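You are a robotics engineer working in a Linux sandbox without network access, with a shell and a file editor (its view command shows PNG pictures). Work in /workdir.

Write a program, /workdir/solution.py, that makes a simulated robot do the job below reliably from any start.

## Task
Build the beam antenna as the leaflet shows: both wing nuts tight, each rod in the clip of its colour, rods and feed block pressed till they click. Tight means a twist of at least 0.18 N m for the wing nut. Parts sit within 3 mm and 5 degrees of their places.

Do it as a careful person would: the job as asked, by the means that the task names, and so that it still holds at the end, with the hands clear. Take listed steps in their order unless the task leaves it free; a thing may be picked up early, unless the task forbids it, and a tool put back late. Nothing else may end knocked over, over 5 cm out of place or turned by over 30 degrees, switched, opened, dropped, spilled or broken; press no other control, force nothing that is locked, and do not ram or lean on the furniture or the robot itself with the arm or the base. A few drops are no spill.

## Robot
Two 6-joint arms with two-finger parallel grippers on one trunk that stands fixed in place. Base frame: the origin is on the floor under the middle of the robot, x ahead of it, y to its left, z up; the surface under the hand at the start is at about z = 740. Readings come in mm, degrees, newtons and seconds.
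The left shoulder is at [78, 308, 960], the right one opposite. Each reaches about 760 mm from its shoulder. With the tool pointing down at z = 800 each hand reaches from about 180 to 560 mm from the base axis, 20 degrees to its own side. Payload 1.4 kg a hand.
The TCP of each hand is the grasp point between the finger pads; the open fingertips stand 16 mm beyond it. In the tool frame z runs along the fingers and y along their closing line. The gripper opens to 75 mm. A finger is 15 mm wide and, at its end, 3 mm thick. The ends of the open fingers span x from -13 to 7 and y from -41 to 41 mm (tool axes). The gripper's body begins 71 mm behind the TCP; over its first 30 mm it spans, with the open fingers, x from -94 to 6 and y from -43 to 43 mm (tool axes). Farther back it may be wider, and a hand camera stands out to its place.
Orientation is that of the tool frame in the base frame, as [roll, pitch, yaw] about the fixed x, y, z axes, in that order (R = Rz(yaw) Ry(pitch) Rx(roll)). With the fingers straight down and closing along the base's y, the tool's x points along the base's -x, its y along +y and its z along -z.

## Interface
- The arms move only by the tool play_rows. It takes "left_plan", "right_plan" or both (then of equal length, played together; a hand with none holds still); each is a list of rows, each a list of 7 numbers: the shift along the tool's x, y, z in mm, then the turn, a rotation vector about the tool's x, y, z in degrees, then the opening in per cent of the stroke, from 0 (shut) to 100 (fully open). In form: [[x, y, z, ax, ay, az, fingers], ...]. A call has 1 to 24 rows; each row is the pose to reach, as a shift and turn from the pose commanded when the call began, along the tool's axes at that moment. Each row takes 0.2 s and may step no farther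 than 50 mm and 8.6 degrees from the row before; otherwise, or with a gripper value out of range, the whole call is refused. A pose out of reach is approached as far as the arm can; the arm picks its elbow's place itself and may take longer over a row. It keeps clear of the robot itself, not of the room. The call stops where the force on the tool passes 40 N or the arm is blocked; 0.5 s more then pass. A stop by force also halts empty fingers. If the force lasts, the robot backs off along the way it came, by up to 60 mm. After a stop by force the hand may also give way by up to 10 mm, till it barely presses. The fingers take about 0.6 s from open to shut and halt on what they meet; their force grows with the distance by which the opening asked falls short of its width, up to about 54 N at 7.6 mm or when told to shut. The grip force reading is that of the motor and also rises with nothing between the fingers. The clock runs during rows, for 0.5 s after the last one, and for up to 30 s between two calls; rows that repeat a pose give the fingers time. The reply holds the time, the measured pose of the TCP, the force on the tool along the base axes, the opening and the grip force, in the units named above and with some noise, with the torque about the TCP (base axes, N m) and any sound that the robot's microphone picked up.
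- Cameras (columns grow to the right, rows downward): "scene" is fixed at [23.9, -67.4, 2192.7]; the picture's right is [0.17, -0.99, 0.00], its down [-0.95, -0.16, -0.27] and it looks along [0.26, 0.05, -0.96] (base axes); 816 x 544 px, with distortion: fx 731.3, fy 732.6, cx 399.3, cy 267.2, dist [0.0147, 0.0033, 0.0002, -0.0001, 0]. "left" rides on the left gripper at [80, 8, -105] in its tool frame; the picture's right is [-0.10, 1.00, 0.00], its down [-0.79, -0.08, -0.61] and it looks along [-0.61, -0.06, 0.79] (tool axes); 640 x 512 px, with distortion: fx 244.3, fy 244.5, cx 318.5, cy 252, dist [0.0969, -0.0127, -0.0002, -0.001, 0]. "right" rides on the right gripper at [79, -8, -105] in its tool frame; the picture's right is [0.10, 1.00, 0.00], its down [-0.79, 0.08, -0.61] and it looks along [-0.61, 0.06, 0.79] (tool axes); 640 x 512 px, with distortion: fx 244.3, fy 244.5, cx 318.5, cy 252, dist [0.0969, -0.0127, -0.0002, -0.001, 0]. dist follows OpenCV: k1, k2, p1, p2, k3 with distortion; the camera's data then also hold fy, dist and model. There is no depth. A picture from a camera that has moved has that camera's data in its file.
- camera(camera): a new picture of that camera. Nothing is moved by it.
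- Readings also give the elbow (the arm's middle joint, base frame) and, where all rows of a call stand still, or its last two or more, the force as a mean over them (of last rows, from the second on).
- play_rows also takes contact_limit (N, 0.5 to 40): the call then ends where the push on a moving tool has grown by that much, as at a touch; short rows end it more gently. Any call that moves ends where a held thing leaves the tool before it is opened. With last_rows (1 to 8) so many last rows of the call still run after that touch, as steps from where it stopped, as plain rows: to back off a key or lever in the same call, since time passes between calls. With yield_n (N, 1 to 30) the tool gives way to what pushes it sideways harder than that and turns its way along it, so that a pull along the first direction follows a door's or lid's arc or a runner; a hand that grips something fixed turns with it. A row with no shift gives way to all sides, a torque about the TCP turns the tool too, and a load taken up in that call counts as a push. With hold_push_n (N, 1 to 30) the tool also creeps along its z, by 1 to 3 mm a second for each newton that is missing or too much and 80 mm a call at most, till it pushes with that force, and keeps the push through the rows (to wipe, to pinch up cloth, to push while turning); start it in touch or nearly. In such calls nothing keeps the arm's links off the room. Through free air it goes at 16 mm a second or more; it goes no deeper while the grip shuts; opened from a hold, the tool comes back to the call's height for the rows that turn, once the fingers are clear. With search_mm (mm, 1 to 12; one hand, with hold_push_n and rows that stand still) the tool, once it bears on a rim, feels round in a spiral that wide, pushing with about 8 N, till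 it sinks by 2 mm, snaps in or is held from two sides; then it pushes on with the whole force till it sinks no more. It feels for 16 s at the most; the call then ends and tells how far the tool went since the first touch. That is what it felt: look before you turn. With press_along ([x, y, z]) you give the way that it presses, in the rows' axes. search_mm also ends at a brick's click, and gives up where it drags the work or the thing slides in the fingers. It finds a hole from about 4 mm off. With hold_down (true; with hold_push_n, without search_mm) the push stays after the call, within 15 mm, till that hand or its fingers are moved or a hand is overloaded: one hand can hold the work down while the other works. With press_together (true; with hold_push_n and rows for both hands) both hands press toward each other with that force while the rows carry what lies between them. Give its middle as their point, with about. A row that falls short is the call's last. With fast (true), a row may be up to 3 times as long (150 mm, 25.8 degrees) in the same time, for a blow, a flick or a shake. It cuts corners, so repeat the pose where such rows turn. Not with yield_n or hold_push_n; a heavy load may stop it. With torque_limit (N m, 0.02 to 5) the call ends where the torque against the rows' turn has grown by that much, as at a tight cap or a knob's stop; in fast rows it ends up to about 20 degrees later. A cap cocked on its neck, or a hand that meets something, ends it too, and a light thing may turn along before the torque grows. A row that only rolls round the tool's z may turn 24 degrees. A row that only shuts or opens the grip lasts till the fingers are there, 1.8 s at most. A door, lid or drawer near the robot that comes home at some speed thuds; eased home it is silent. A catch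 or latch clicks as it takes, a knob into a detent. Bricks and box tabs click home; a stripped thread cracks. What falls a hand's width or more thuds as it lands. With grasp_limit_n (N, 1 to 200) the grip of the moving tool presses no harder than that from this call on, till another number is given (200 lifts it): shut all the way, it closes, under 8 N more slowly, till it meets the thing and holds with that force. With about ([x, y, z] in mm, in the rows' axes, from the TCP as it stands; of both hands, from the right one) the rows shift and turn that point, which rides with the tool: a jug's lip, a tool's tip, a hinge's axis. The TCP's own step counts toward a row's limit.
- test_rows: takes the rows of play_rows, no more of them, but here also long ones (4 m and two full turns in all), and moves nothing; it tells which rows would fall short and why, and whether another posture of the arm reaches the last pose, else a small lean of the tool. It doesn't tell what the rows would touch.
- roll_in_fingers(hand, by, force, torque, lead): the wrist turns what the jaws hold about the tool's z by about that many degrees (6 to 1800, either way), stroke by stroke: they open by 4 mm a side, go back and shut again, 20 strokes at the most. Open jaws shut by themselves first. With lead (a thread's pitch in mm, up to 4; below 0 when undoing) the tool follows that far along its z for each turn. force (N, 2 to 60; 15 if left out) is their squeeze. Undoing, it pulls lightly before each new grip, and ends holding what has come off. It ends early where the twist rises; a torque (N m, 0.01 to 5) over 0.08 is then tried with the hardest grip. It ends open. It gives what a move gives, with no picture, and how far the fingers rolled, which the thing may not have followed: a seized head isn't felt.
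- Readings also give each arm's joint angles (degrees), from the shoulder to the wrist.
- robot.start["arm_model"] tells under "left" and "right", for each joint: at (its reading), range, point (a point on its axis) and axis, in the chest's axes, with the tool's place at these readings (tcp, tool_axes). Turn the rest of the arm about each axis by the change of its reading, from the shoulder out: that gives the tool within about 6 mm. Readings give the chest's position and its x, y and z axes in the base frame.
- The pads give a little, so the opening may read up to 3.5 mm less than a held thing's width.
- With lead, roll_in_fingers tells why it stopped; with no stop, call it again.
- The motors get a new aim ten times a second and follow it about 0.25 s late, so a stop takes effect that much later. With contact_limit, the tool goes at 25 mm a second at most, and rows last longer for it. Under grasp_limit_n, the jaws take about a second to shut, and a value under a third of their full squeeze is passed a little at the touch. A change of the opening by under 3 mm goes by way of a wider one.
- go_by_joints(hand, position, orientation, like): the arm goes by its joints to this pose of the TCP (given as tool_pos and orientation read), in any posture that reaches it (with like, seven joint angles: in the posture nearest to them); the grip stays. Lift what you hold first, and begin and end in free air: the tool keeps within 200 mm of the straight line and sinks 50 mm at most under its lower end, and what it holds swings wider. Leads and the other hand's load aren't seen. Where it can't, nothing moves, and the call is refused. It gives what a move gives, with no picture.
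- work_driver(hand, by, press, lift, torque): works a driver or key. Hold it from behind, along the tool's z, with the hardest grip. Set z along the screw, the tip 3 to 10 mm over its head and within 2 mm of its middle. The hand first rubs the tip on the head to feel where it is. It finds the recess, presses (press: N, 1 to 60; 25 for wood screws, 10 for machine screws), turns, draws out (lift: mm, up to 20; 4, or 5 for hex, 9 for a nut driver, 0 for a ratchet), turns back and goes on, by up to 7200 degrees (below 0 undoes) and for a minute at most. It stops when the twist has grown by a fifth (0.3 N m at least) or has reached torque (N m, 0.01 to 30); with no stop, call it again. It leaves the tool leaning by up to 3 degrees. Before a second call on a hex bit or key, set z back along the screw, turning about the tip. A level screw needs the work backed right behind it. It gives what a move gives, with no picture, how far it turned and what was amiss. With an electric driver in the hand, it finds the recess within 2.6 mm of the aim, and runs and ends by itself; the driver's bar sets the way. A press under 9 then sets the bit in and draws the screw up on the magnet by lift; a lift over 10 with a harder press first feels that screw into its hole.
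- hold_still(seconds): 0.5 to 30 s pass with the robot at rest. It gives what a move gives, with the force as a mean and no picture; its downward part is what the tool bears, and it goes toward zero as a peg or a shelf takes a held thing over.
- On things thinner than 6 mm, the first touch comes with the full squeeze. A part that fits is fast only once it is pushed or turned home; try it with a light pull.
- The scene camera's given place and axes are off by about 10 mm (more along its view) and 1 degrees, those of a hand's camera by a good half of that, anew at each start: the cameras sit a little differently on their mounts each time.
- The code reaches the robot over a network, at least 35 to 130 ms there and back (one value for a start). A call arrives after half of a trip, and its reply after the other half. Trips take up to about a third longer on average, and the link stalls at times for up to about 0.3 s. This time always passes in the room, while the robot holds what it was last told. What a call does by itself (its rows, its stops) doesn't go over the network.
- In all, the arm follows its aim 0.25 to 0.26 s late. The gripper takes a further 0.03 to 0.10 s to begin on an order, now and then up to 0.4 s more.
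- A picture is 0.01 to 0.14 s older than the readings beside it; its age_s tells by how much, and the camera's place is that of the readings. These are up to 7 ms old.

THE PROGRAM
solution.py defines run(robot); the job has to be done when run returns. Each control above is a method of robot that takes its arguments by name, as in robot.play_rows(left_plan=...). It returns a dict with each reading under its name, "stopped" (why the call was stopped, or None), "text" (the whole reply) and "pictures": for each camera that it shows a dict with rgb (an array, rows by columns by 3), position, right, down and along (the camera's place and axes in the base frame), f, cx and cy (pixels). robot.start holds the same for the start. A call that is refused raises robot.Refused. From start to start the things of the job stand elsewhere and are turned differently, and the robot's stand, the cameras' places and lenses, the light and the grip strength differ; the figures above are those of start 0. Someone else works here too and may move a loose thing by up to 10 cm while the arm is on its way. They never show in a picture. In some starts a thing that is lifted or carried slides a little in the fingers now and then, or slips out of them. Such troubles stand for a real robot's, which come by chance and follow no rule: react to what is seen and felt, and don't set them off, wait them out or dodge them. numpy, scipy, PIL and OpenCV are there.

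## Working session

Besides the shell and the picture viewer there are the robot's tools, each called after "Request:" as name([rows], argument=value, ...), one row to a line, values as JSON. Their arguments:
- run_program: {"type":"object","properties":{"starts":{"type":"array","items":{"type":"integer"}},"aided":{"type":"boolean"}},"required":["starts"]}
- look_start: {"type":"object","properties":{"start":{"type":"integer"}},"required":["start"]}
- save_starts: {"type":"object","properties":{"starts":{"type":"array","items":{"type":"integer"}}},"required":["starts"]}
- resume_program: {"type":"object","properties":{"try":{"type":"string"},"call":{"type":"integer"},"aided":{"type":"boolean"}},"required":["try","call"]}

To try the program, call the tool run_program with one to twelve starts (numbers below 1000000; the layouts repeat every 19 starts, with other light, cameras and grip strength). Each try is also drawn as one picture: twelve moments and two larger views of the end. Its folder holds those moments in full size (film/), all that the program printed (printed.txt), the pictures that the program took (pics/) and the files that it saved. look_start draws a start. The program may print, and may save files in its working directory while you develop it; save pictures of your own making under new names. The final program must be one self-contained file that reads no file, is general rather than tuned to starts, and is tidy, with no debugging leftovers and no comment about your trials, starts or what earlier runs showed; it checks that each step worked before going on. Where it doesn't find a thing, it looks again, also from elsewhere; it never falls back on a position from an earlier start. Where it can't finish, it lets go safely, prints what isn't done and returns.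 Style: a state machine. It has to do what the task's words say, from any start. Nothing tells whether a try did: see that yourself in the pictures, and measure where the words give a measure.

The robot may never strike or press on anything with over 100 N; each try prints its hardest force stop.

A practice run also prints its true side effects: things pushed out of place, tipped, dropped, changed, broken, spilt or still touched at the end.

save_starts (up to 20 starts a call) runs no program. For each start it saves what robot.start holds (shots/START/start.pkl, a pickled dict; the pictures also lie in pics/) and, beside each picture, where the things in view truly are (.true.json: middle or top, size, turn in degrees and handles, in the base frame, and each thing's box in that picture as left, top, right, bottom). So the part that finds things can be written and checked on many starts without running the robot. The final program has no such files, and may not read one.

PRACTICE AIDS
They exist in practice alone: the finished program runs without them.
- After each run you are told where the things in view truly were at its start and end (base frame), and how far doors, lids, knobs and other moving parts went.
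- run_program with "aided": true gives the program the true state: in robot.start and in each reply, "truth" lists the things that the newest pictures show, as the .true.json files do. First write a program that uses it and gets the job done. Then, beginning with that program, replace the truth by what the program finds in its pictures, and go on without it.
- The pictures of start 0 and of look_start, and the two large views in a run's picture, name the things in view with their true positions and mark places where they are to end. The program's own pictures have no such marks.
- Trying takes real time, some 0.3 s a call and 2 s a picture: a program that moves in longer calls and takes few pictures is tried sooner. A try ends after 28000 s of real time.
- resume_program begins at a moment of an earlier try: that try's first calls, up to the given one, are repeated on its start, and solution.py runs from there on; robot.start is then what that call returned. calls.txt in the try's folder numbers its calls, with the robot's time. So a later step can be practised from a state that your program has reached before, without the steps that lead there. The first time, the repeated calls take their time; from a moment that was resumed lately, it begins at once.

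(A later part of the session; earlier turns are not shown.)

```bash
cd /workdir; ls; ls dev src; wc -l src/*.py
```

```text
dev
pics
runs
shots
solution.py
src
start0
v
dev:
D.pkl
__pycache__
an1.py
ba.py
ba2.py
ba3.py
ba4.py
ba5.py
base.py
cal1.py
cal2.py
cal3.py
cal4.py
cal_15.pkl
cal_2.pkl
cal_5.pkl
cp_bracket.pkl
cp_down.pkl
cp_nut.pkl
cp_rod.pkl
cp_roll.pkl
cp_seat.pkl
cp_stir.pkl
cp_survey.pkl
cp_survey0.pkl
cp_survey1.pkl
cp_survey10.pkl
cp_survey15.pkl
cp_survey17.pkl
cp_survey2.pkl
cp_survey3.pkl
cp_survey5.pkl
cp_survey6.pkl
cp_survey7.pkl
cp_survey8.pkl
cp_survey9.pkl
cp_tight.pkl
e1.py
e10.py
e11.py
e2.py
e3.py
e4.py
e5.py
e6.py
e7.py
e8.py
e9.py
exp.py
explore1.py
explore2.py
explore3.py
jl.py
kin.py
load.py
mont.py
p1.pkl
pf.pkl
poses0.pkl
poses1.pkl
show.py
src_v0
t1.py
t2.py
truth.py

src:
a_geometry.py
b_shapes.py
c_views.py
d_things.py
e_chain.py
f_board.py
g_arm.py
   98 src/a_geometry.py
  142 src/b_shapes.py
  152 src/c_views.py
  146 src/d_things.py
  170 src/e_chain.py
  172 src/f_board.py
  258 src/g_arm.py
 1138 total
```

```bash
cd /workdir; cat src/a_geometry.py src/b_shapes.py src/c_views.py
```

```text
"""Builds the beam antenna of the leaflet with a two-armed robot.

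Lengths are in mm and angles in degrees; a pose is a 4 x 4 matrix in the base frame.
"""
import functools
import itertools

import cv2
import numpy as np
from scipy.spatial import ConvexHull, cKDTree
from scipy.spatial.transform import Rotation

cv2.setNumThreads(1)

# ---------------------------------------------------------------------------- poses

X, Y, Z = np.eye(3)
DOWN = np.diag([-1.0, 1, -1, 1])


def unit(v):
    return v / np.maximum(np.linalg.norm(v, axis=-1, keepdims=True), 1e-9)


def norm(v):
    return float(np.linalg.norm(v))


def cross(a, b):
    return a[..., [1, 2, 0]] * b[..., [2, 0, 1]] - a[..., [2, 0, 1]] * b[..., [1, 2, 0]]


def turn(vector, about=None):
    """The turn by a rotation vector, about the origin or a point."""
    T = np.eye(4)
    T[:3, :3] = cv2.Rodrigues(np.radians(np.array(vector, float)))[0]
    if about is not None:
        T[:3, 3] = about - T[:3, :3] @ about
    return T


def shift(*v):
    T = np.eye(4)
    T[:3, 3] = v if len(v) == 3 else v[0]
    return T


def frame(x, z, origin=(0, 0, 0)):
    """The pose with this z axis and an x axis as near to x as it can be."""
    z = unit(np.array(z, float))
    y = unit(cross(z, np.array(x, float)))
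    T = shift(origin)
    T[:3, :3] = np.column_stack([cross(y, z), y, z])
    return T


def inverse(T):
    out = np.eye(4)
    out[:3, :3] = T[:3, :3].T
    out[:3, 3] = -T[:3, :3].T @ T[:3, 3]
    return out


def carry(T, points):
    return np.asarray(points, float) @ T[:3, :3].T + T[:3, 3]


def rotvec(T):
    return np.degrees(Rotation.from_matrix(T[:3, :3]).as_rotvec())


def angle(a, b):
    return float(np.degrees(np.arccos(np.clip(unit(a) @ unit(b), -1, 1))))


def heading(v):
    return float(np.degrees(np.arctan2(v[1], v[0])))


def difference(A, B):
    """The shift and the turn (base axes) that take pose B to pose A."""
    return np.r_[A[:3, 3] - B[:3, 3], rotvec(A @ inverse(B))]


def nudge(T, step):
    """Pose T shifted and turned about its own origin: the reverse of difference."""
    return shift(step[:3]) @ turn(step[3:], T[:3, 3]) @ T


def blend(A, B, share):
    return nudge(A, share * difference(B, A))




def ease(share):
    share = np.clip(share, 0, 1)
    return share * share * (3 - 2 * share)
# ---------------------------------------------------------------------------- shapes

SHARP, ROUND_LEFT, ROUND_RIGHT = range(3)


class Shape:
    """A rigid thing made of convex solids, with points sampled along its edges and over its surface."""

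    def __init__(self, spacing=2.0):
        self.spacing = spacing
        self.rows, self.solids, self.corners, self.clouds = [], [], [], []

    def edge(self, a, b, n1, n2, radius=0.0, kind=SHARP, count=None):
        a, b = np.array(a, float), np.array(b, float)
        count = count or max(1, round(norm(b - a) / self.spacing))
        for share in (np.arange(count) + 0.5) / count:
            self.rows.append(np.r_[a + share * (b - a), unit(b - a), n1, n2, radius, kind])

    def solid(self, corners):
        corners = np.array(corners, float)
        planes = np.unique(ConvexHull(corners).equations.round(6), axis=0)
        self.solids.append(planes)
        self.corners.append(corners)
        if np.ptp(corners, axis=0).prod() < 1e6:
            ticks = [np.linspace(a, b, int((b - a) / 2.5) + 2) for a, b in zip(corners.min(0), corners.max(0))]
            grid = np.stack(np.meshgrid(*ticks), -1).reshape(-1, 3)
            heights = grid @ planes[:, :3].T + planes[:, 3]
            height, nearest = heights.max(1), planes[heights.argmax(1), :3]
            self.clouds.append((grid - height[:, None] * nearest)[abs(height) < 1.1])

    def box(self, low, high, radius=0.0, edges=True, foot=True):
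        span = np.array([low, high], float)
        inner = span + [[radius], [-radius]]
        for k in range(3 if edges else 0):
            i, j = (k + 1) % 3, (k + 2) % 3
            for si, sj in itertools.product((0, 1), repeat=2):
                ends = inner.copy()
                ends[:, i], ends[:, j] = inner[si, i], inner[sj, j]
                n1, n2 = np.eye(3)[i] * (2 * si - 1), np.eye(3)[j] * (2 * sj - 1)
                if foot or min(n1[2], n2[2]) >= 0:
                    self.edge(*ends, n1, n2, radius)
        self.solid(list(itertools.product(*((span + inner) / 2).T)))

    def socket(self, middle, outer, inner, low, high):
        """Four walls round an upright rectangular hole."""
        at = np.array([*middle, 0.0])
        for k, side in itertools.product((0, 1), (-1, 1)):
            out, along = np.eye(3)[k] * side, np.eye(3)[1 - k]
            for half, n in ((outer, out), (inner, -out)):
                mid = at + out * half[k] + Z * high
                self.edge(mid - along * half[1 - k], mid + along * half[1 - k], n, Z)
            mid = at + out * outer[k] + Z * low
            self.edge(mid - along * outer[1 - k], mid + along * outer[1 - k], out, -Z)
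            across = along * side * (1 - 2 * k)
            post = at + out * outer[k] + across * outer[1 - k]
            self.edge(post + Z * low, post + Z * high, out, across)
            self.solid([at + out * depth + along * outer[1 - k] * s + Z * z
                        for depth in (inner[k], outer[k]) for s in (-1, 1) for z in (low, high)])

    def circle(self, middle, axis, radius, hole=False):
        T = frame(X if abs(axis[0]) < 0.9 else Y, axis)
        count = max(10, round(2 * np.pi * radius / self.spacing))
        for t in np.arange(count) * 2 * np.pi / count:
            out = T[:3, :2] @ [np.cos(t), np.sin(t)]
            point, along = middle + radius * out, cross(axis, out)
            self.edge(point - along, point + along, -out if hole else out, axis, count=1)

    def cylinder(self, a, b, radius, rims=(True, True), count=None):
        a, b = np.array(a, float), np.array(b, float)
        axis = unit(b - a)
        for kind in (ROUND_LEFT, ROUND_RIGHT):
            self.edge(a, b, axis, axis, radius, kind, count)
        for end, out, shown in zip((a, b), (-axis, axis), rims):
            if shown:
                self.circle(end, out, radius)
        T = frame(X if abs(axis[0]) < 0.9 else Y, axis)
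        ring = [radius * T[:3, :2] @ [np.cos(t), np.sin(t)] for t in np.arange(8) * np.pi / 4]
        self.solid([end + r for end in (a, b) for r in ring])

    def plate(self, outline, half, shown):
        """A convex outline in the x-z plane, thick along y; shown lists the sides that are edges."""
        points = np.array([[x, 0, z] for x, z in outline], float)
        sides = [(points[i], points[(i + 1) % len(points)]) for i in range(len(points))]
        normals = [unit(cross(b - a, Y)) for a, b in sides]
        normals = [n * np.sign(n @ (a - points.mean(0))) for n, (a, _) in zip(normals, sides)]
        for i in shown:
            a, b = sides[i]
            for s in (-1, 1):
                self.edge(a + s * half * Y, b + s * half * Y, normals[i], s * Y)
            if (i + 1) % len(points) in shown:
                self.edge(b - half * Y, b + half * Y, normals[i], normals[(i + 1) % len(points)])
        self.solid([p + s * half * Y for p in points for s in (-1, 1)])

    def add(self, other, pose):
        back = pose[:3, :3].T
        self.rows += list(np.c_[carry(pose, other.point), other.along @ back, other.n1 @ back, other.n2 @ back,
                                other.radius, other.kind])
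        self.solids += [np.c_[p[:, :3] @ back, p[:, 3] - p[:, :3] @ back @ pose[:3, 3]] for p in other.solids]
        self.corners += [carry(pose, corners) for corners in other.corners]
        self.clouds.append(carry(pose, other.cloud))

    def done(self):
        rows = np.array(self.rows)
        self.point, self.along, self.n1, self.n2 = (rows[:, i:i + 3] for i in (0, 3, 6, 9))
        self.radius, self.kind = rows[:, 12], rows[:, 13]
        self.planes = np.vstack(self.solids)
        self.first = np.cumsum([0] + [len(s) for s in self.solids[:-1]])
        self.hull, self.cloud = np.vstack(self.corners), np.vstack([np.zeros((0, 3)), *self.clouds])
        self.middle = (self.hull.min(0) + self.hull.max(0)) / 2
        return self

    def outline(self, eye):
        """Where the edge samples show from the eye, and which of them make an edge in its picture."""
        sight = self.point - eye
        front1, front2 = (sight * self.n1).sum(1) < 0, (sight * self.n2).sum(1) < 0
        aside, out = unit(cross(self.along, sight)), unit(self.n1 + self.n2)
        curved = self.kind >= ROUND_LEFT
        side = np.where(curved, np.where(self.kind == ROUND_LEFT, 1, -1), np.sign((aside * out).sum(1)))
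        rim = curved | (front1 != front2)
        points = self.point + self.radius[:, None] * np.where(rim[:, None], aside * side[:, None], out)
        return points, rim | (front1 & (self.radius < 1))

    def hides(self, eye, points, depth=0.35):
        """Which points lie behind or inside this shape, seen from the eye."""
        normals = self.planes[:, :3].astype(np.float32)
        start = (normals @ eye + self.planes[:, 3] + depth).astype(np.float32)
        rate = (points - eye).astype(np.float32) @ normals.T
        rate[np.abs(rate) < 1e-6] = 1e-6
        meet = -start / rate
        enter = np.maximum.reduceat(np.where(rate < 0, meet, 0), self.first, axis=1)
        leave = np.minimum.reduceat(np.where(rate > 0, meet, 1), self.first, axis=1)
        return (enter < leave).any(1)




def joined(items):
    """One shape made of several, each with its pose."""
    whole = Shape()
    for shape, pose in items:
        whole.add(shape, pose)
    return whole.done()
# ---------------------------------------------------------------------------- pictures


class View:
    """One picture with its lens and the best known pose of its camera."""

    def __init__(self, picture):
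        self.rgb = np.ascontiguousarray(picture["rgb"], np.uint8)
        self.lens = np.array([[picture["f"], 0, picture["cx"]],
                              [0, picture.get("fy", picture["f"]), picture["cy"]], [0, 0, 1]])
        self.dist = np.array(picture.get("dist", [0] * 5), float)
        self.pose = frame(picture["right"], picture["along"], picture["position"])
        self.blind = np.zeros(self.rgb.shape[:2], bool)
        self.smooth = None

    def tones(self):
        if self.smooth is None:
            self.smooth = cv2.GaussianBlur(self.rgb.astype(np.float32), (0, 0), 0.6)
        return self.smooth

    def pixels(self, points):
        local = (points - self.pose[:3, 3]) @ self.pose[:3, :3]
        depth = np.maximum(local[..., 2], 1e-3)
        x, y = local[..., 0] / depth, local[..., 1] / depth
        k1, k2, p1, p2, k3 = self.dist
        r2 = np.minimum(x * x + y * y, 3.0)
        scale = 1 + r2 * (k1 + r2 * (k2 + r2 * k3))
        u = x * scale + p2 * r2 + 2 * x * np.clip(p1 * y + p2 * x, -0.01, 0.01)
        v = y * scale + p1 * r2 + 2 * y * np.clip(p1 * y + p2 * x, -0.01, 0.01)
        return np.clip(np.stack([u, v], -1) * self.lens[[0, 1], [0, 1]] + self.lens[:2, 2], -9000, 9000)

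    def rays(self, pixels):
        flat = cv2.undistortPoints(np.array(pixels, float).reshape(-1, 1, 2), self.lens, self.dist)[:, 0]
        return unit(np.c_[flat, np.ones(len(flat))]) @ self.pose[:3, :3].T

    def on_level(self, pixels, z):
        rays = self.rays(pixels)
        return self.pose[:3, 3] + rays * ((z - self.pose[2, 3]) / np.minimum(rays[:, 2:], -1e-3))

    def shows(self, pixels, margin=3):
        high, wide = self.blind.shape
        u, v = np.rint(pixels).astype(int).T
        inside = (u >= margin) & (u < wide - margin) & (v >= margin) & (v < high - margin)
        return inside & ~self.blind[v.clip(0, high - 1), u.clip(0, wide - 1)]

    def sample(self, image, pixels):
        grid = pixels.astype(np.float32).reshape(len(pixels), -1, 2)
        values = cv2.remap(image, grid, None, cv2.INTER_LINEAR, borderMode=cv2.BORDER_REPLICATE)
        return values.reshape(*pixels.shape[:-1], -1)

    def visible(self, shape, pose, others=(), most=None):
        """The indices of a shape's edge samples that this picture should show."""
        eye = carry(inverse(pose), self.pose[:3, 3])
        local, facing = shape.outline(eye)
        points = carry(pose, local)
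        index = np.flatnonzero(facing & self.shows(self.pixels(points)))
        if most and len(index) > most:
            nearness = np.cumsum(1 / np.linalg.norm(local[index] - eye, axis=1) ** 2)
            index = index[np.unique(np.searchsorted(nearness, np.linspace(0, nearness[-1], most, endpoint=False)))]
        for other, place in ((shape, pose), *others):
            if len(index):
                back = inverse(place)
                index = index[~other.hides(carry(back, self.pose[:3, 3]), carry(back, points[index]))]
        return index

    def edges(self, shape, pose, index, reach):
        """Looks across these edge samples for steps in the picture.

        Gives their points, the pixels that each moves across its edge per mm, and the offsets and
        strengths of the steps nearby.
        """
        points = carry(pose, shape.outline(carry(inverse(pose), self.pose[:3, 3]))[0][index])
        pixel = self.pixels(points)
        slopes = (self.pixels(points[:, None] + 0.1 * np.eye(3)) - pixel[:, None]) / 0.1
        along = unit(np.einsum("nk,nki->ni", shape.along[index] @ pose[:3, :3].T, slopes))
        across = along[:, ::-1] * [1, -1]
        steps = np.arange(-reach - 1, reach + 1.1, 0.5)
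        grid = (pixel[:, None, None] + steps[:, None, None] * across[:, None, None]
                + np.array([-1.0, 0, 1])[:, None] * along[:, None, None])
        profile = self.sample(self.tones(), grid).mean(2)
        change = profile[:, 2:] - profile[:, :-2]
        grey = change.mean(2)
        size = np.sqrt(grey ** 2 + 3 * ((change - grey[..., None]) ** 2).sum(2))
        before, middle, after = size[:, :-2], size[:, 1:-1], size[:, 2:]
        peak = (middle >= before) & (middle > after)
        offset = steps[2:-2] + 0.25 * (after - before) / np.maximum(2 * middle - before - after, 1e-6)
        contrast = middle / (profile[:, 2:-2].mean(2) + 30)
        strength = np.where(peak, contrast ** 3 / (contrast ** 3 + 0.055 ** 3), 0)
        best = np.argsort(-strength * np.exp(-0.5 * (steps[2:-2] / reach) ** 2), axis=1)[:, :4]
        pick = lambda a: np.take_along_axis(a, best, 1)
        return points, np.einsum("nki,ni->nk", slopes, across), pick(offset).clip(-99, 99), pick(strength)


def match(offsets, strengths, expected, spread):
    """The step that each edge sample most likely belongs to, and how far that can be trusted."""
    likely = strengths * np.exp(-0.5 * ((offsets - expected[:, None]) / spread) ** 2)
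    total = likely.sum(1)
    return (likely * offsets).sum(1) / (total + 1e-9), total / (total + 0.25)


def fit_together(shapes, poses, priors, views, covariance, pivot, reaches, others, most):
    """Moves shapes till their edges lie on those of the pictures.

    The covariance tells how far off the prior poses may be, each by a shift and a turn about the pivot.
    Gives the poses, for each shape how well each edge sample was found, and the information matrix of the match.
    """
    stiffness, count = np.linalg.inv(covariance), len(shapes)
    levers = [shift(carry(inverse(prior), pivot)) for prior in priors]
    for reach in reaches:
        rows = []
        for k, (shape, pose) in enumerate(zip(shapes, poses)):
            rest = [*others, *(item for j, item in enumerate(zip(shapes, poses)) if j != k)]
            for view in views:
                if len(index := view.visible(shape, pose, rest, most)):
                    points, slopes, offsets, strengths = view.edges(shape, pose, index, reach)
                    J = np.zeros((len(index), count, 6))
                    J[:, k] = np.c_[slopes, np.radians(cross(points - (pose @ levers[k])[:3, 3], slopes))]
                    rows.append((J.reshape(len(index), -1), offsets, strengths, np.full(len(index), k)))
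        if sum(len(row[0]) for row in rows) < 8:
            return poses, [np.zeros(1)] * count, np.zeros_like(stiffness)
        J, offsets, strengths, owner = (np.concatenate(column) for column in zip(*rows))
        away = np.concatenate([difference(pose @ lever, prior @ lever)
                               for pose, prior, lever in zip(poses, priors, levers)])
        step = np.zeros(6 * count)
        for spread in np.geomspace(reach / 2, max(0.6, reach / 5), 6):
            target, trust = match(offsets, strengths, J @ step, spread)
            weight = trust / (1 + spread ** 2)
            information = J.T @ (J * weight[:, None])
            step = np.linalg.solve(information + stiffness, J.T @ (weight * target) - stiffness @ away)
        poses = [nudge(pose @ lever, part) @ inverse(lever)
                 for pose, lever, part in zip(poses, levers, step.reshape(-1, 6))]
    found = (strengths * np.exp(-0.5 * ((offsets - (J @ step)[:, None]) / 0.8) ** 2)).max(1)
    return poses, [found[owner == k] for k in range(count)], information


def fit(shape, pose, views, doubt, reaches=(6, 3, 2), others=(), prior=None, most=None, pivot=None):
    """Fits one shape; doubt is a covariance or six standard deviations, about the pivot or the shape's middle.

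    Gives the pose, the share of its edges that were found, and the information matrix.
    """
    prior = pose if prior is None else prior
    pivot = carry(prior, shape.middle) if pivot is None else pivot
    covariance = doubt if np.ndim(doubt) == 2 else np.diag(np.square(doubt))
    poses, found, information = fit_together([shape], [pose], [prior], views, covariance, pivot, reaches, others, most)
    return poses[0], float(found[0].sum() / (len(found[0]) + 3)), information


def lever_matrix(offset):
    """Takes a small shift and turn about one point to the same move about a point at this offset from it."""
    M = np.eye(6)
    M[:3, 3:] = np.radians(cross(np.eye(3), offset)).T
    return M
```

```bash
cd /workdir; cat src/d_things.py src/e_chain.py
```

```text
# ---------------------------------------------------------------------------- the kit and the hand

TABLE, MAT, BOOM_TOP, CLIP_TOP, STUD_TOP = 740.0, 752.0, 785.7, 794.0, 797.2
MAT_LOW, MAT_HIGH = np.array([-195.0, -430.0]), np.array([145.0, 430.0])
STUDS = (218.0, 160.0)
CLIPS = {"black": 116, "white": 64, "brown": 22, "red": -22, "orange": -68, "yellow": -116, "green": -166, "blue": -218}
LENGTHS = {"black": 176, "white": 164, "brown": 154, "red": 150, "orange": 146, "yellow": 142, "green": 138,
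           "blue": 134}
STROKE = 75.0


def board_shape():
    """The work board with its cradle, holders, rails and pegs."""
    shape = Shape(2.5)
    for side in (-1, 1):
        for y in (189, 0, -191):
            shape.box((side * 16.3 - 5.4, y - 9, MAT), (side * 16.3 + 5.4, y + 9, 777.5), 0.8)
        shape.box((-14.6, side * 240.45 - 3.05, MAT), (14.6, side * 240.45 + 3.05, 777.1), 0.8)
        for x in (-130, -60, 10, 80):
            shape.socket((x, side * 338), (11.15, 12.1), (6.8, 7.8), MAT, 763.5)
    shape.socket((-143, -140), (11.2, 9.2), (6.8, 4.7), MAT, 763.6)
    for y in (158, 122):
        shape.box((-165, y - 5, MAT), (-121, y + 5, 765.3), 0.8)
    for y in (35, -40):
        shape.cylinder((-143, y, MAT), (-143, y, 759.8), 2.2, (False, True))
    shape.spacing = 8
    shape.box([*MAT_LOW, TABLE], [*MAT_HIGH, MAT], foot=False)
    return shape.done()


def boom_shape():
    shape = Shape(2.5)
    shape.box((-9.6, -234.3, 765.7), (9.6, 234.3, BOOM_TOP))
    for y in CLIPS.values():
        shape.socket((0, y), (10.15, 9.2), (7.05, 6.0), BOOM_TOP, 794.3)
        shape.box((-10.15, y - 9.2, 771.8), (10.15, y + 9.2, BOOM_TOP), edges=False)
        for side in (-1, 1):
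            shape.edge((side * 10.15, y - 9.2, 771.8), (side * 10.15, y + 9.2, 771.8), side * X, -Z)
            for end in (-1, 1):
                corner = np.array([side * 10.15, y + end * 9.2, 0])
                shape.edge(corner + 771.8 * Z, corner + BOOM_TOP * Z, side * X, end * Y)
    for y in STUDS:
        shape.cylinder((0, y, BOOM_TOP), (0, y, STUD_TOP), 2.6, (False, True))
    return shape.done()


def rod_shape(colour):
    """A rod along y, on its plug."""
    shape = Shape(1.5)
    shape.box((-10, -14, 8), (10, 14, 23.8), 1.2)
    shape.box((-5.9, -6.9, 0), (5.9, 6.9, 8.5))
    if colour == "white":
        shape.socket((0, 0), (6.9, 8.95), (5.2, 7.2), 23.8, 31.8)
    shape.spacing = 3
    for side in (-1, 1):
        shape.cylinder((0, side * 14, 15.8), (0, side * LENGTHS[colour] / 2, 15.8), 3, (False, True))
    return shape.done()


def feed_shape():
    shape = Shape(1.5)
    shape.box((-10, -15, 7), (10, 15, 23), 1.5)
    shape.box((-4, -6, 0), (4, 6, 7.5))
    shape.cylinder((0, 0, 23), (0, 0, 30.6), 3.2, (False, True))
    return shape.done()


def nut_shape():
    """A wing nut with its wings along x."""
    shape = Shape(1.0)
    shape.cylinder((0, 0, 0), (0, 0, 9.1), 6)
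    shape.circle(9.1 * Z, Z, 3, hole=True)
    shape.circle(0 * Z, -Z, 3, hole=True)
    wing = [(5, 1.45), (9.6, 4.05), (15.9, 11.3), (15.6, 19.1), (10.8, 19.7), (5, 9.05)]
    for side in (-1, 1):
        shape.plate([(side * x, z) for x, z in wing], 1.3, range(5))
    return shape.done()


def bracket_shape():
    """The mast bracket with its holes along x."""
    shape = Shape(2.0)
    shape.box((-42, -17.9, 0), (42, 17.9, 4.2))
    for x in (-29, 29):
        shape.circle(np.array([x, 0, 4.2]), Z, 3.7, hole=True)
        shape.circle(np.array([x, 0, 0]), -Z, 3.7, hole=True)
    shape.box((-7.3, -17, 2.5), (7.3, 17, 12), 1.5, foot=False)
    shape.spacing = 4
    for x in (-4.9, -3.3, -0.8, 0.8, 3.3, 4.9):
        shape.edge((x, -15, 12.3), (x, 15, 12.3), Z, Z)
    return shape.done()


# Cross-sections of a finger: z, front and back x, and inner and outer y from its pad.
FINGER = [(16, 5.7, -3.8, 0, 2.75), (8, 6.2, -11.2, 0, 4.15), (-2, 6, -20.7, 0.3, 5.6), (-20, 7.3, -34.7, 1.1, 9.8),
          (-38, 6.5, -44, 2.4, 18.7), (-55, 6.5, -75, 3, 24.5), (-71, 6, -94, 3, 24.5)]


def finger_rings(opening, side):
    return [np.array([(x, side * (opening / 2 + y), z)
                      for x, y in ((front, outer), (front, inner), (back, inner), (back, inner + 2))])
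            for z, front, back, inner, outer in FINGER]


@functools.lru_cache(maxsize=64)
def hand_shape(opening):
    """The fingers and the gripper's body, in the tool frame."""
    shape = Shape(1.5)
    for side in (-1, 1):
        rings = finger_rings(opening, side)
        shape.edge(rings[0][0], rings[0][1], X, Z, count=2)
        shape.edge(rings[0][1], rings[0][2], -side * Y, Z)
        for k, (a, b) in enumerate(zip(rings, rings[1:])):
            if k < 4:
                shape.edge(a[0], b[0], X, unit(side * Y + 0.5 * Z - 0.3 * X))
                shape.edge(a[1], b[1], X, -side * Y)
                shape.edge(a[2], b[2], -X, -side * Y)
            shape.solid(np.vstack([a, b]))
    shape.box((-94, -50, -105), (8, 50, -54), edges=False)
    shape.box((-80, -38, -170), (-5, 38, -100), edges=False)
    return shape.done()


@functools.lru_cache(maxsize=64)
def hand_balls(opening):
    """Balls (x, y, z, radius) that cover the hand, with more to spare the farther they are from the fingertips."""
    balls, table = [], np.array(FINGER, float)[::-1]
    for z in (14.7, 12, 9, 5.5, 1.5, -3, -8.5, -15, -23, -32, -42, -53, -65):
        front, back, inner, outer = (np.interp(z, table[:, 0], column) for column in table[:, 1:].T)
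        for share in np.linspace(0, 1, int((front - back) / (3 + 0.11 * (16 - z))) + 1):
            half = np.interp(share, (0, 1), ((outer - inner) / 2, 1.2))
            x = np.interp(share, (0, 1), (front - (outer - inner) / 2, back + 1.2))
            balls += [(x, side * (opening / 2 + inner + half), z, half + 0.05 * (16 - z)) for side in (-1, 1)]
    balls += [(x, y, -80, 14) for x in (-85, -65, -45, -25, -3) for y in (-38, -19, 0, 19, 38)]
    balls += [(0, y, -62, 12) for y in (-40, -20, 0, 20, 40)]
    balls += [(x, y, -110, 26) for x in (-72, -40, -10) for y in (-25, 25)]
    balls += [(80, y, -105, 29) for y in (-8, 8)] + [(40, 0, -120, 30)] + [(-44, 0, z, 48) for z in (-150, -190, -230)]
    return np.array(balls)


BOARD, BOOM = board_shape(), boom_shape()
FIXTURE = joined([(BOARD, np.eye(4)), (BOOM, np.eye(4))])
SHAPES = {**{colour: rod_shape(colour) for colour in CLIPS}, "feed": feed_shape(), "nut": nut_shape(),
          "bracket": bracket_shape()}


# ---------------------------------------------------------------------------- arm geometry


def wrap(degrees):
    return (degrees + 180) % 360 - 180


class Chain:
    """The joints of one arm as its readings describe them, in the robot's base frame."""

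    def __init__(self, model, chest):
        used = [i for i, (low, high) in enumerate(model["range"]) if high > low]
        self.used, self.at, self.limits = used, np.array(model["at"])[used], np.array(model["range"])[used]
        self.points, self.axes = np.array(model["point"])[used] + chest, unit(np.array(model["axis"])[used])
        self.home = frame(model["tool_axes"][0], model["tool_axes"][2], np.array(model["tcp"]) + chest)
        self.wrist = self.points[5] + self.axes[5] * ((self.points[4] - self.points[5]) @ self.axes[5])

    def forward(self, joints):
        """For rows of joint angles: the tool's poses, and each joint's axis and a point on it."""
        turns = np.radians(np.atleast_2d(joints) - self.at)
        T = np.tile(np.eye(4), (len(turns), 1, 1))
        axes, points = [], []
        for axis, point, t in zip(self.axes, self.points, turns.T):
            axes.append(T[:, :3, :3] @ axis)
            points.append(T[:, :3, :3] @ point + T[:, :3, 3])
            K = cross(np.eye(3), axis)
            step = np.tile(np.eye(4), (len(turns), 1, 1))
            step[:, :3, :3] += np.sin(t)[:, None, None] * K + (1 - np.cos(t))[:, None, None] * (K @ K)
            step[:, :3, 3] = point - step[:, :3, :3] @ point
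            T = T @ step
        return T @ self.home, np.stack(axes, 1), np.stack(points, 1)

    def solve(self, poses):
        """The elbow-up joint angles for rows of poses. Out of reach, the elbow's angle falls below its range."""
        def flat(v, radial):
            return (v * radial).sum(-1) + 1j * v[..., 2]

        normal, base = self.axes[1], self.points[0]
        ahead = cross(normal, Z)
        shoulder, elbow, hinge, wrist = (flat(p - base, ahead) for p in (*self.points[1:4], self.wrist))
        upper, fore, link, along = elbow - shoulder, hinge - elbow, wrist - hinge, self.home[:3, 2]
        goal = poses[:, :3, :3] @ carry(inverse(self.home), self.wrist) + poses[:, :3, 3] - base
        radial = unit(goal * [1, 1, 0])
        pitch = np.exp(1j * np.angle(flat(poses[:, :3, 2], radial) / flat(along, ahead)))
        span = flat(goal, radial) - link * pitch - shoulder
        cosine = (abs(span) ** 2 - abs(upper) ** 2 - abs(fore) ** 2) / (2 * abs(upper * fore))
        bend = np.angle(fore / upper) + np.arccos(cosine.clip(-1, 1))
        lift = -np.angle(span / (upper + fore * np.exp(-1j * bend)))
        swing = np.angle((radial[:, 0] + 1j * radial[:, 1]) / (ahead[0] + 1j * ahead[1])) * self.axes[0, 2]
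        lean = np.arcsin((poses[:, :3, 2] * cross(Z, radial)).sum(1).clip(-1, 1)) - np.arcsin(along @ normal)
        pin = flat(self.axes[4], ahead) * pitch
        pin = np.einsum("nij,ni->nj", poses[:, :3, :3], pin.real[:, None] * radial + pin.imag[:, None] * Z)
        roll = np.radians(heading(self.axes[4] @ self.home[:3, :3])) - np.arctan2(pin[:, 1], pin[:, 0])
        joints = wrap(self.at + np.degrees(np.column_stack([
            swing, lift, bend, -np.angle(pitch) - lift - bend, lean * np.sign(cross(self.axes[4], along) @ normal),
            roll * np.sign(self.axes[5] @ along)])))
        joints[:, 2] -= 200 * np.maximum(cosine - 1, 0)
        return joints

    def room(self, joints):
        """How many degrees each posture has left to its nearest limit or to a stretched elbow."""
        low, high = self.limits.T
        return np.minimum(joints - np.maximum(low, [-180, -180, 30, -180, 15, -180]),
                          np.minimum(high, [180, 180, 180, 180, 165, 180]) - joints).min(-1)

    def weights(self, joints):
        """Roughly the torque that gravity puts on each joint, in N m."""
        tool, axes, points = self.forward(joints)
        hand = tool[:, :3, :3] @ [-44, 0, -120] + tool[:, :3, 3]
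        torque = np.zeros((len(tool), 6))
        for weight, place, count in ((7.8, points[:, 2], 2), (8.8, points[:, 3], 3), (8.8, hand, 6)):
            torque[:, :count] += (axes * cross(place[:, None] - points, -weight * Z)).sum(2)[:, :count] / 1000
        return torque


def differences(A, B):
    turns = Rotation.from_matrix(A[:, :3, :3] @ B[:, :3, :3].transpose(0, 2, 1)).as_rotvec()
    return np.c_[A[:, :3, 3] - B[:, :3, 3], np.degrees(turns)]


class Calibration:
    """Where a hand and its camera truly are on the bench, learnt from the pictures.

    The unknowns, six each: the arm's stand; each joint's offset, sag, backlash and scale; the camera's mount.
    """

    DOUBT = np.r_[25, 25, 12, 1.2, 1.2, 2.5, [2] * 6, 0.1, 0.3, 0.3, 0.7, 0.7, 0.7, [0.06] * 6, [1] * 6,
                  5, 4, 6, 0.6, 0.6, 0.6]
    USUAL = np.r_[[0] * 18, -0.17, -0.03, -0.03, -0.03, -0.06, -0.03, [0] * 12]
    GRAIN = np.diag([0.15, 0.15, 0.15, 0.04, 0.04, 0.04]) ** 2

    def __init__(self, chain, stand, mount):
        self.chain, self.given_stand, self.given_mount = chain, stand @ shift(chain.points[0]), mount
        self.values, self.covariance = self.USUAL.copy(), np.diag(self.DOUBT ** 2)
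        self.sights, self.glances = [], []

    @property
    def stand(self):
        return nudge(self.given_stand, self.values[:6]) @ shift(-self.chain.points[0])

    @property
    def mount(self):
        return nudge(self.given_mount, self.values[30:])

    def terms(self, joints, slack):
        joints = np.atleast_2d(joints)
        return np.stack([np.ones_like(joints), self.chain.weights(joints), np.clip(slack / 0.2, -1, 1) + 0 * joints,
                         (joints - [0, 40, 90, 40, 90, 0]) / 100], 1)

    def errors(self, joints, slack):
        return (self.terms(joints, slack) * self.values[6:30].reshape(4, 6)).sum(1)

    def tools(self, joints, slack=0.0):
        return self.stand @ self.chain.forward(joints + self.errors(joints, slack))[0]

    def joints(self, poses, slack=0.0):
        """The readings at which the tool truly has these poses."""
        true = self.chain.solve(inverse(self.stand) @ poses)
        return true - self.errors(true - self.errors(true, slack), slack)

    def cameras(self, joints, slack):
        """The camera's poses, and how they change with the unknowns."""
        stand, terms = self.stand, self.terms(joints, slack)
        tool, axes, points = self.chain.forward(joints + (terms * self.values[6:30].reshape(4, 6)).sum(1))
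        tool, axes, points = stand @ tool, axes @ stand[:3, :3].T, carry(stand, points)
        camera = tool @ self.mount
        eye = camera[:, None, :3, 3]
        J = np.zeros((len(camera), 36, 6))
        J[:, :6] = np.eye(6)
        J[:, 3:6, :3] = np.radians(cross(np.eye(3), eye - points[:, :1]))
        turns = np.concatenate([np.radians(cross(axes, eye - points)), axes], 2)
        J[:, 6:30] = (terms[..., None] * turns[:, None]).reshape(-1, 24, 6)
        J[:, 30:33, :3] = J[:, 33:, 3:] = tool[:, :3, :3].transpose(0, 2, 1)
        return camera, J.transpose(0, 2, 1)

    def expect(self, joints, slack):
        camera, J = self.cameras(joints, slack)
        return camera[0], J[0] @ self.covariance @ J[0].T + 6 * self.GRAIN

    def trust(self, information):
        return information @ np.linalg.inv(2 * np.eye(6) + self.GRAIN @ information)

    def add_sight(self, joints, slack, camera, information):
        """A picture of the board put the camera at this pose on the bench."""
        self.sights.append((joints, slack, camera, self.trust(information)))
        self.update()

    def add_glance(self, mount, information):
        """A picture of the fingers put the camera at this pose in the tool frame."""
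        self.glances.append((mount, self.trust(information) / (1 + len(self.glances) / 4)))
        self.update()

    def update(self):
        for _ in range(3):
            H = np.diag(1 / self.DOUBT ** 2)
            pull = H @ (self.USUAL - self.values)
            rows = [(difference(mount, self.mount), np.eye(36)[30:], W) for mount, W in self.glances]
            if self.sights:
                joints, slack, seen, trust = (np.array(part) for part in zip(*self.sights))
                camera, J = self.cameras(joints, slack)
                rows += zip(differences(seen, camera), J, trust)
            for off, J, W in rows:
                misfit = off @ np.linalg.solve(np.eye(6) + W @ J @ self.covariance @ J.T, W) @ off
                W = W / (1 + misfit / 25)
                H, pull = H + J.T @ W @ J, pull + J.T @ W @ off
            covariance = np.linalg.inv(H)
            self.values = self.values + covariance @ pull
        self.covariance = covariance
```

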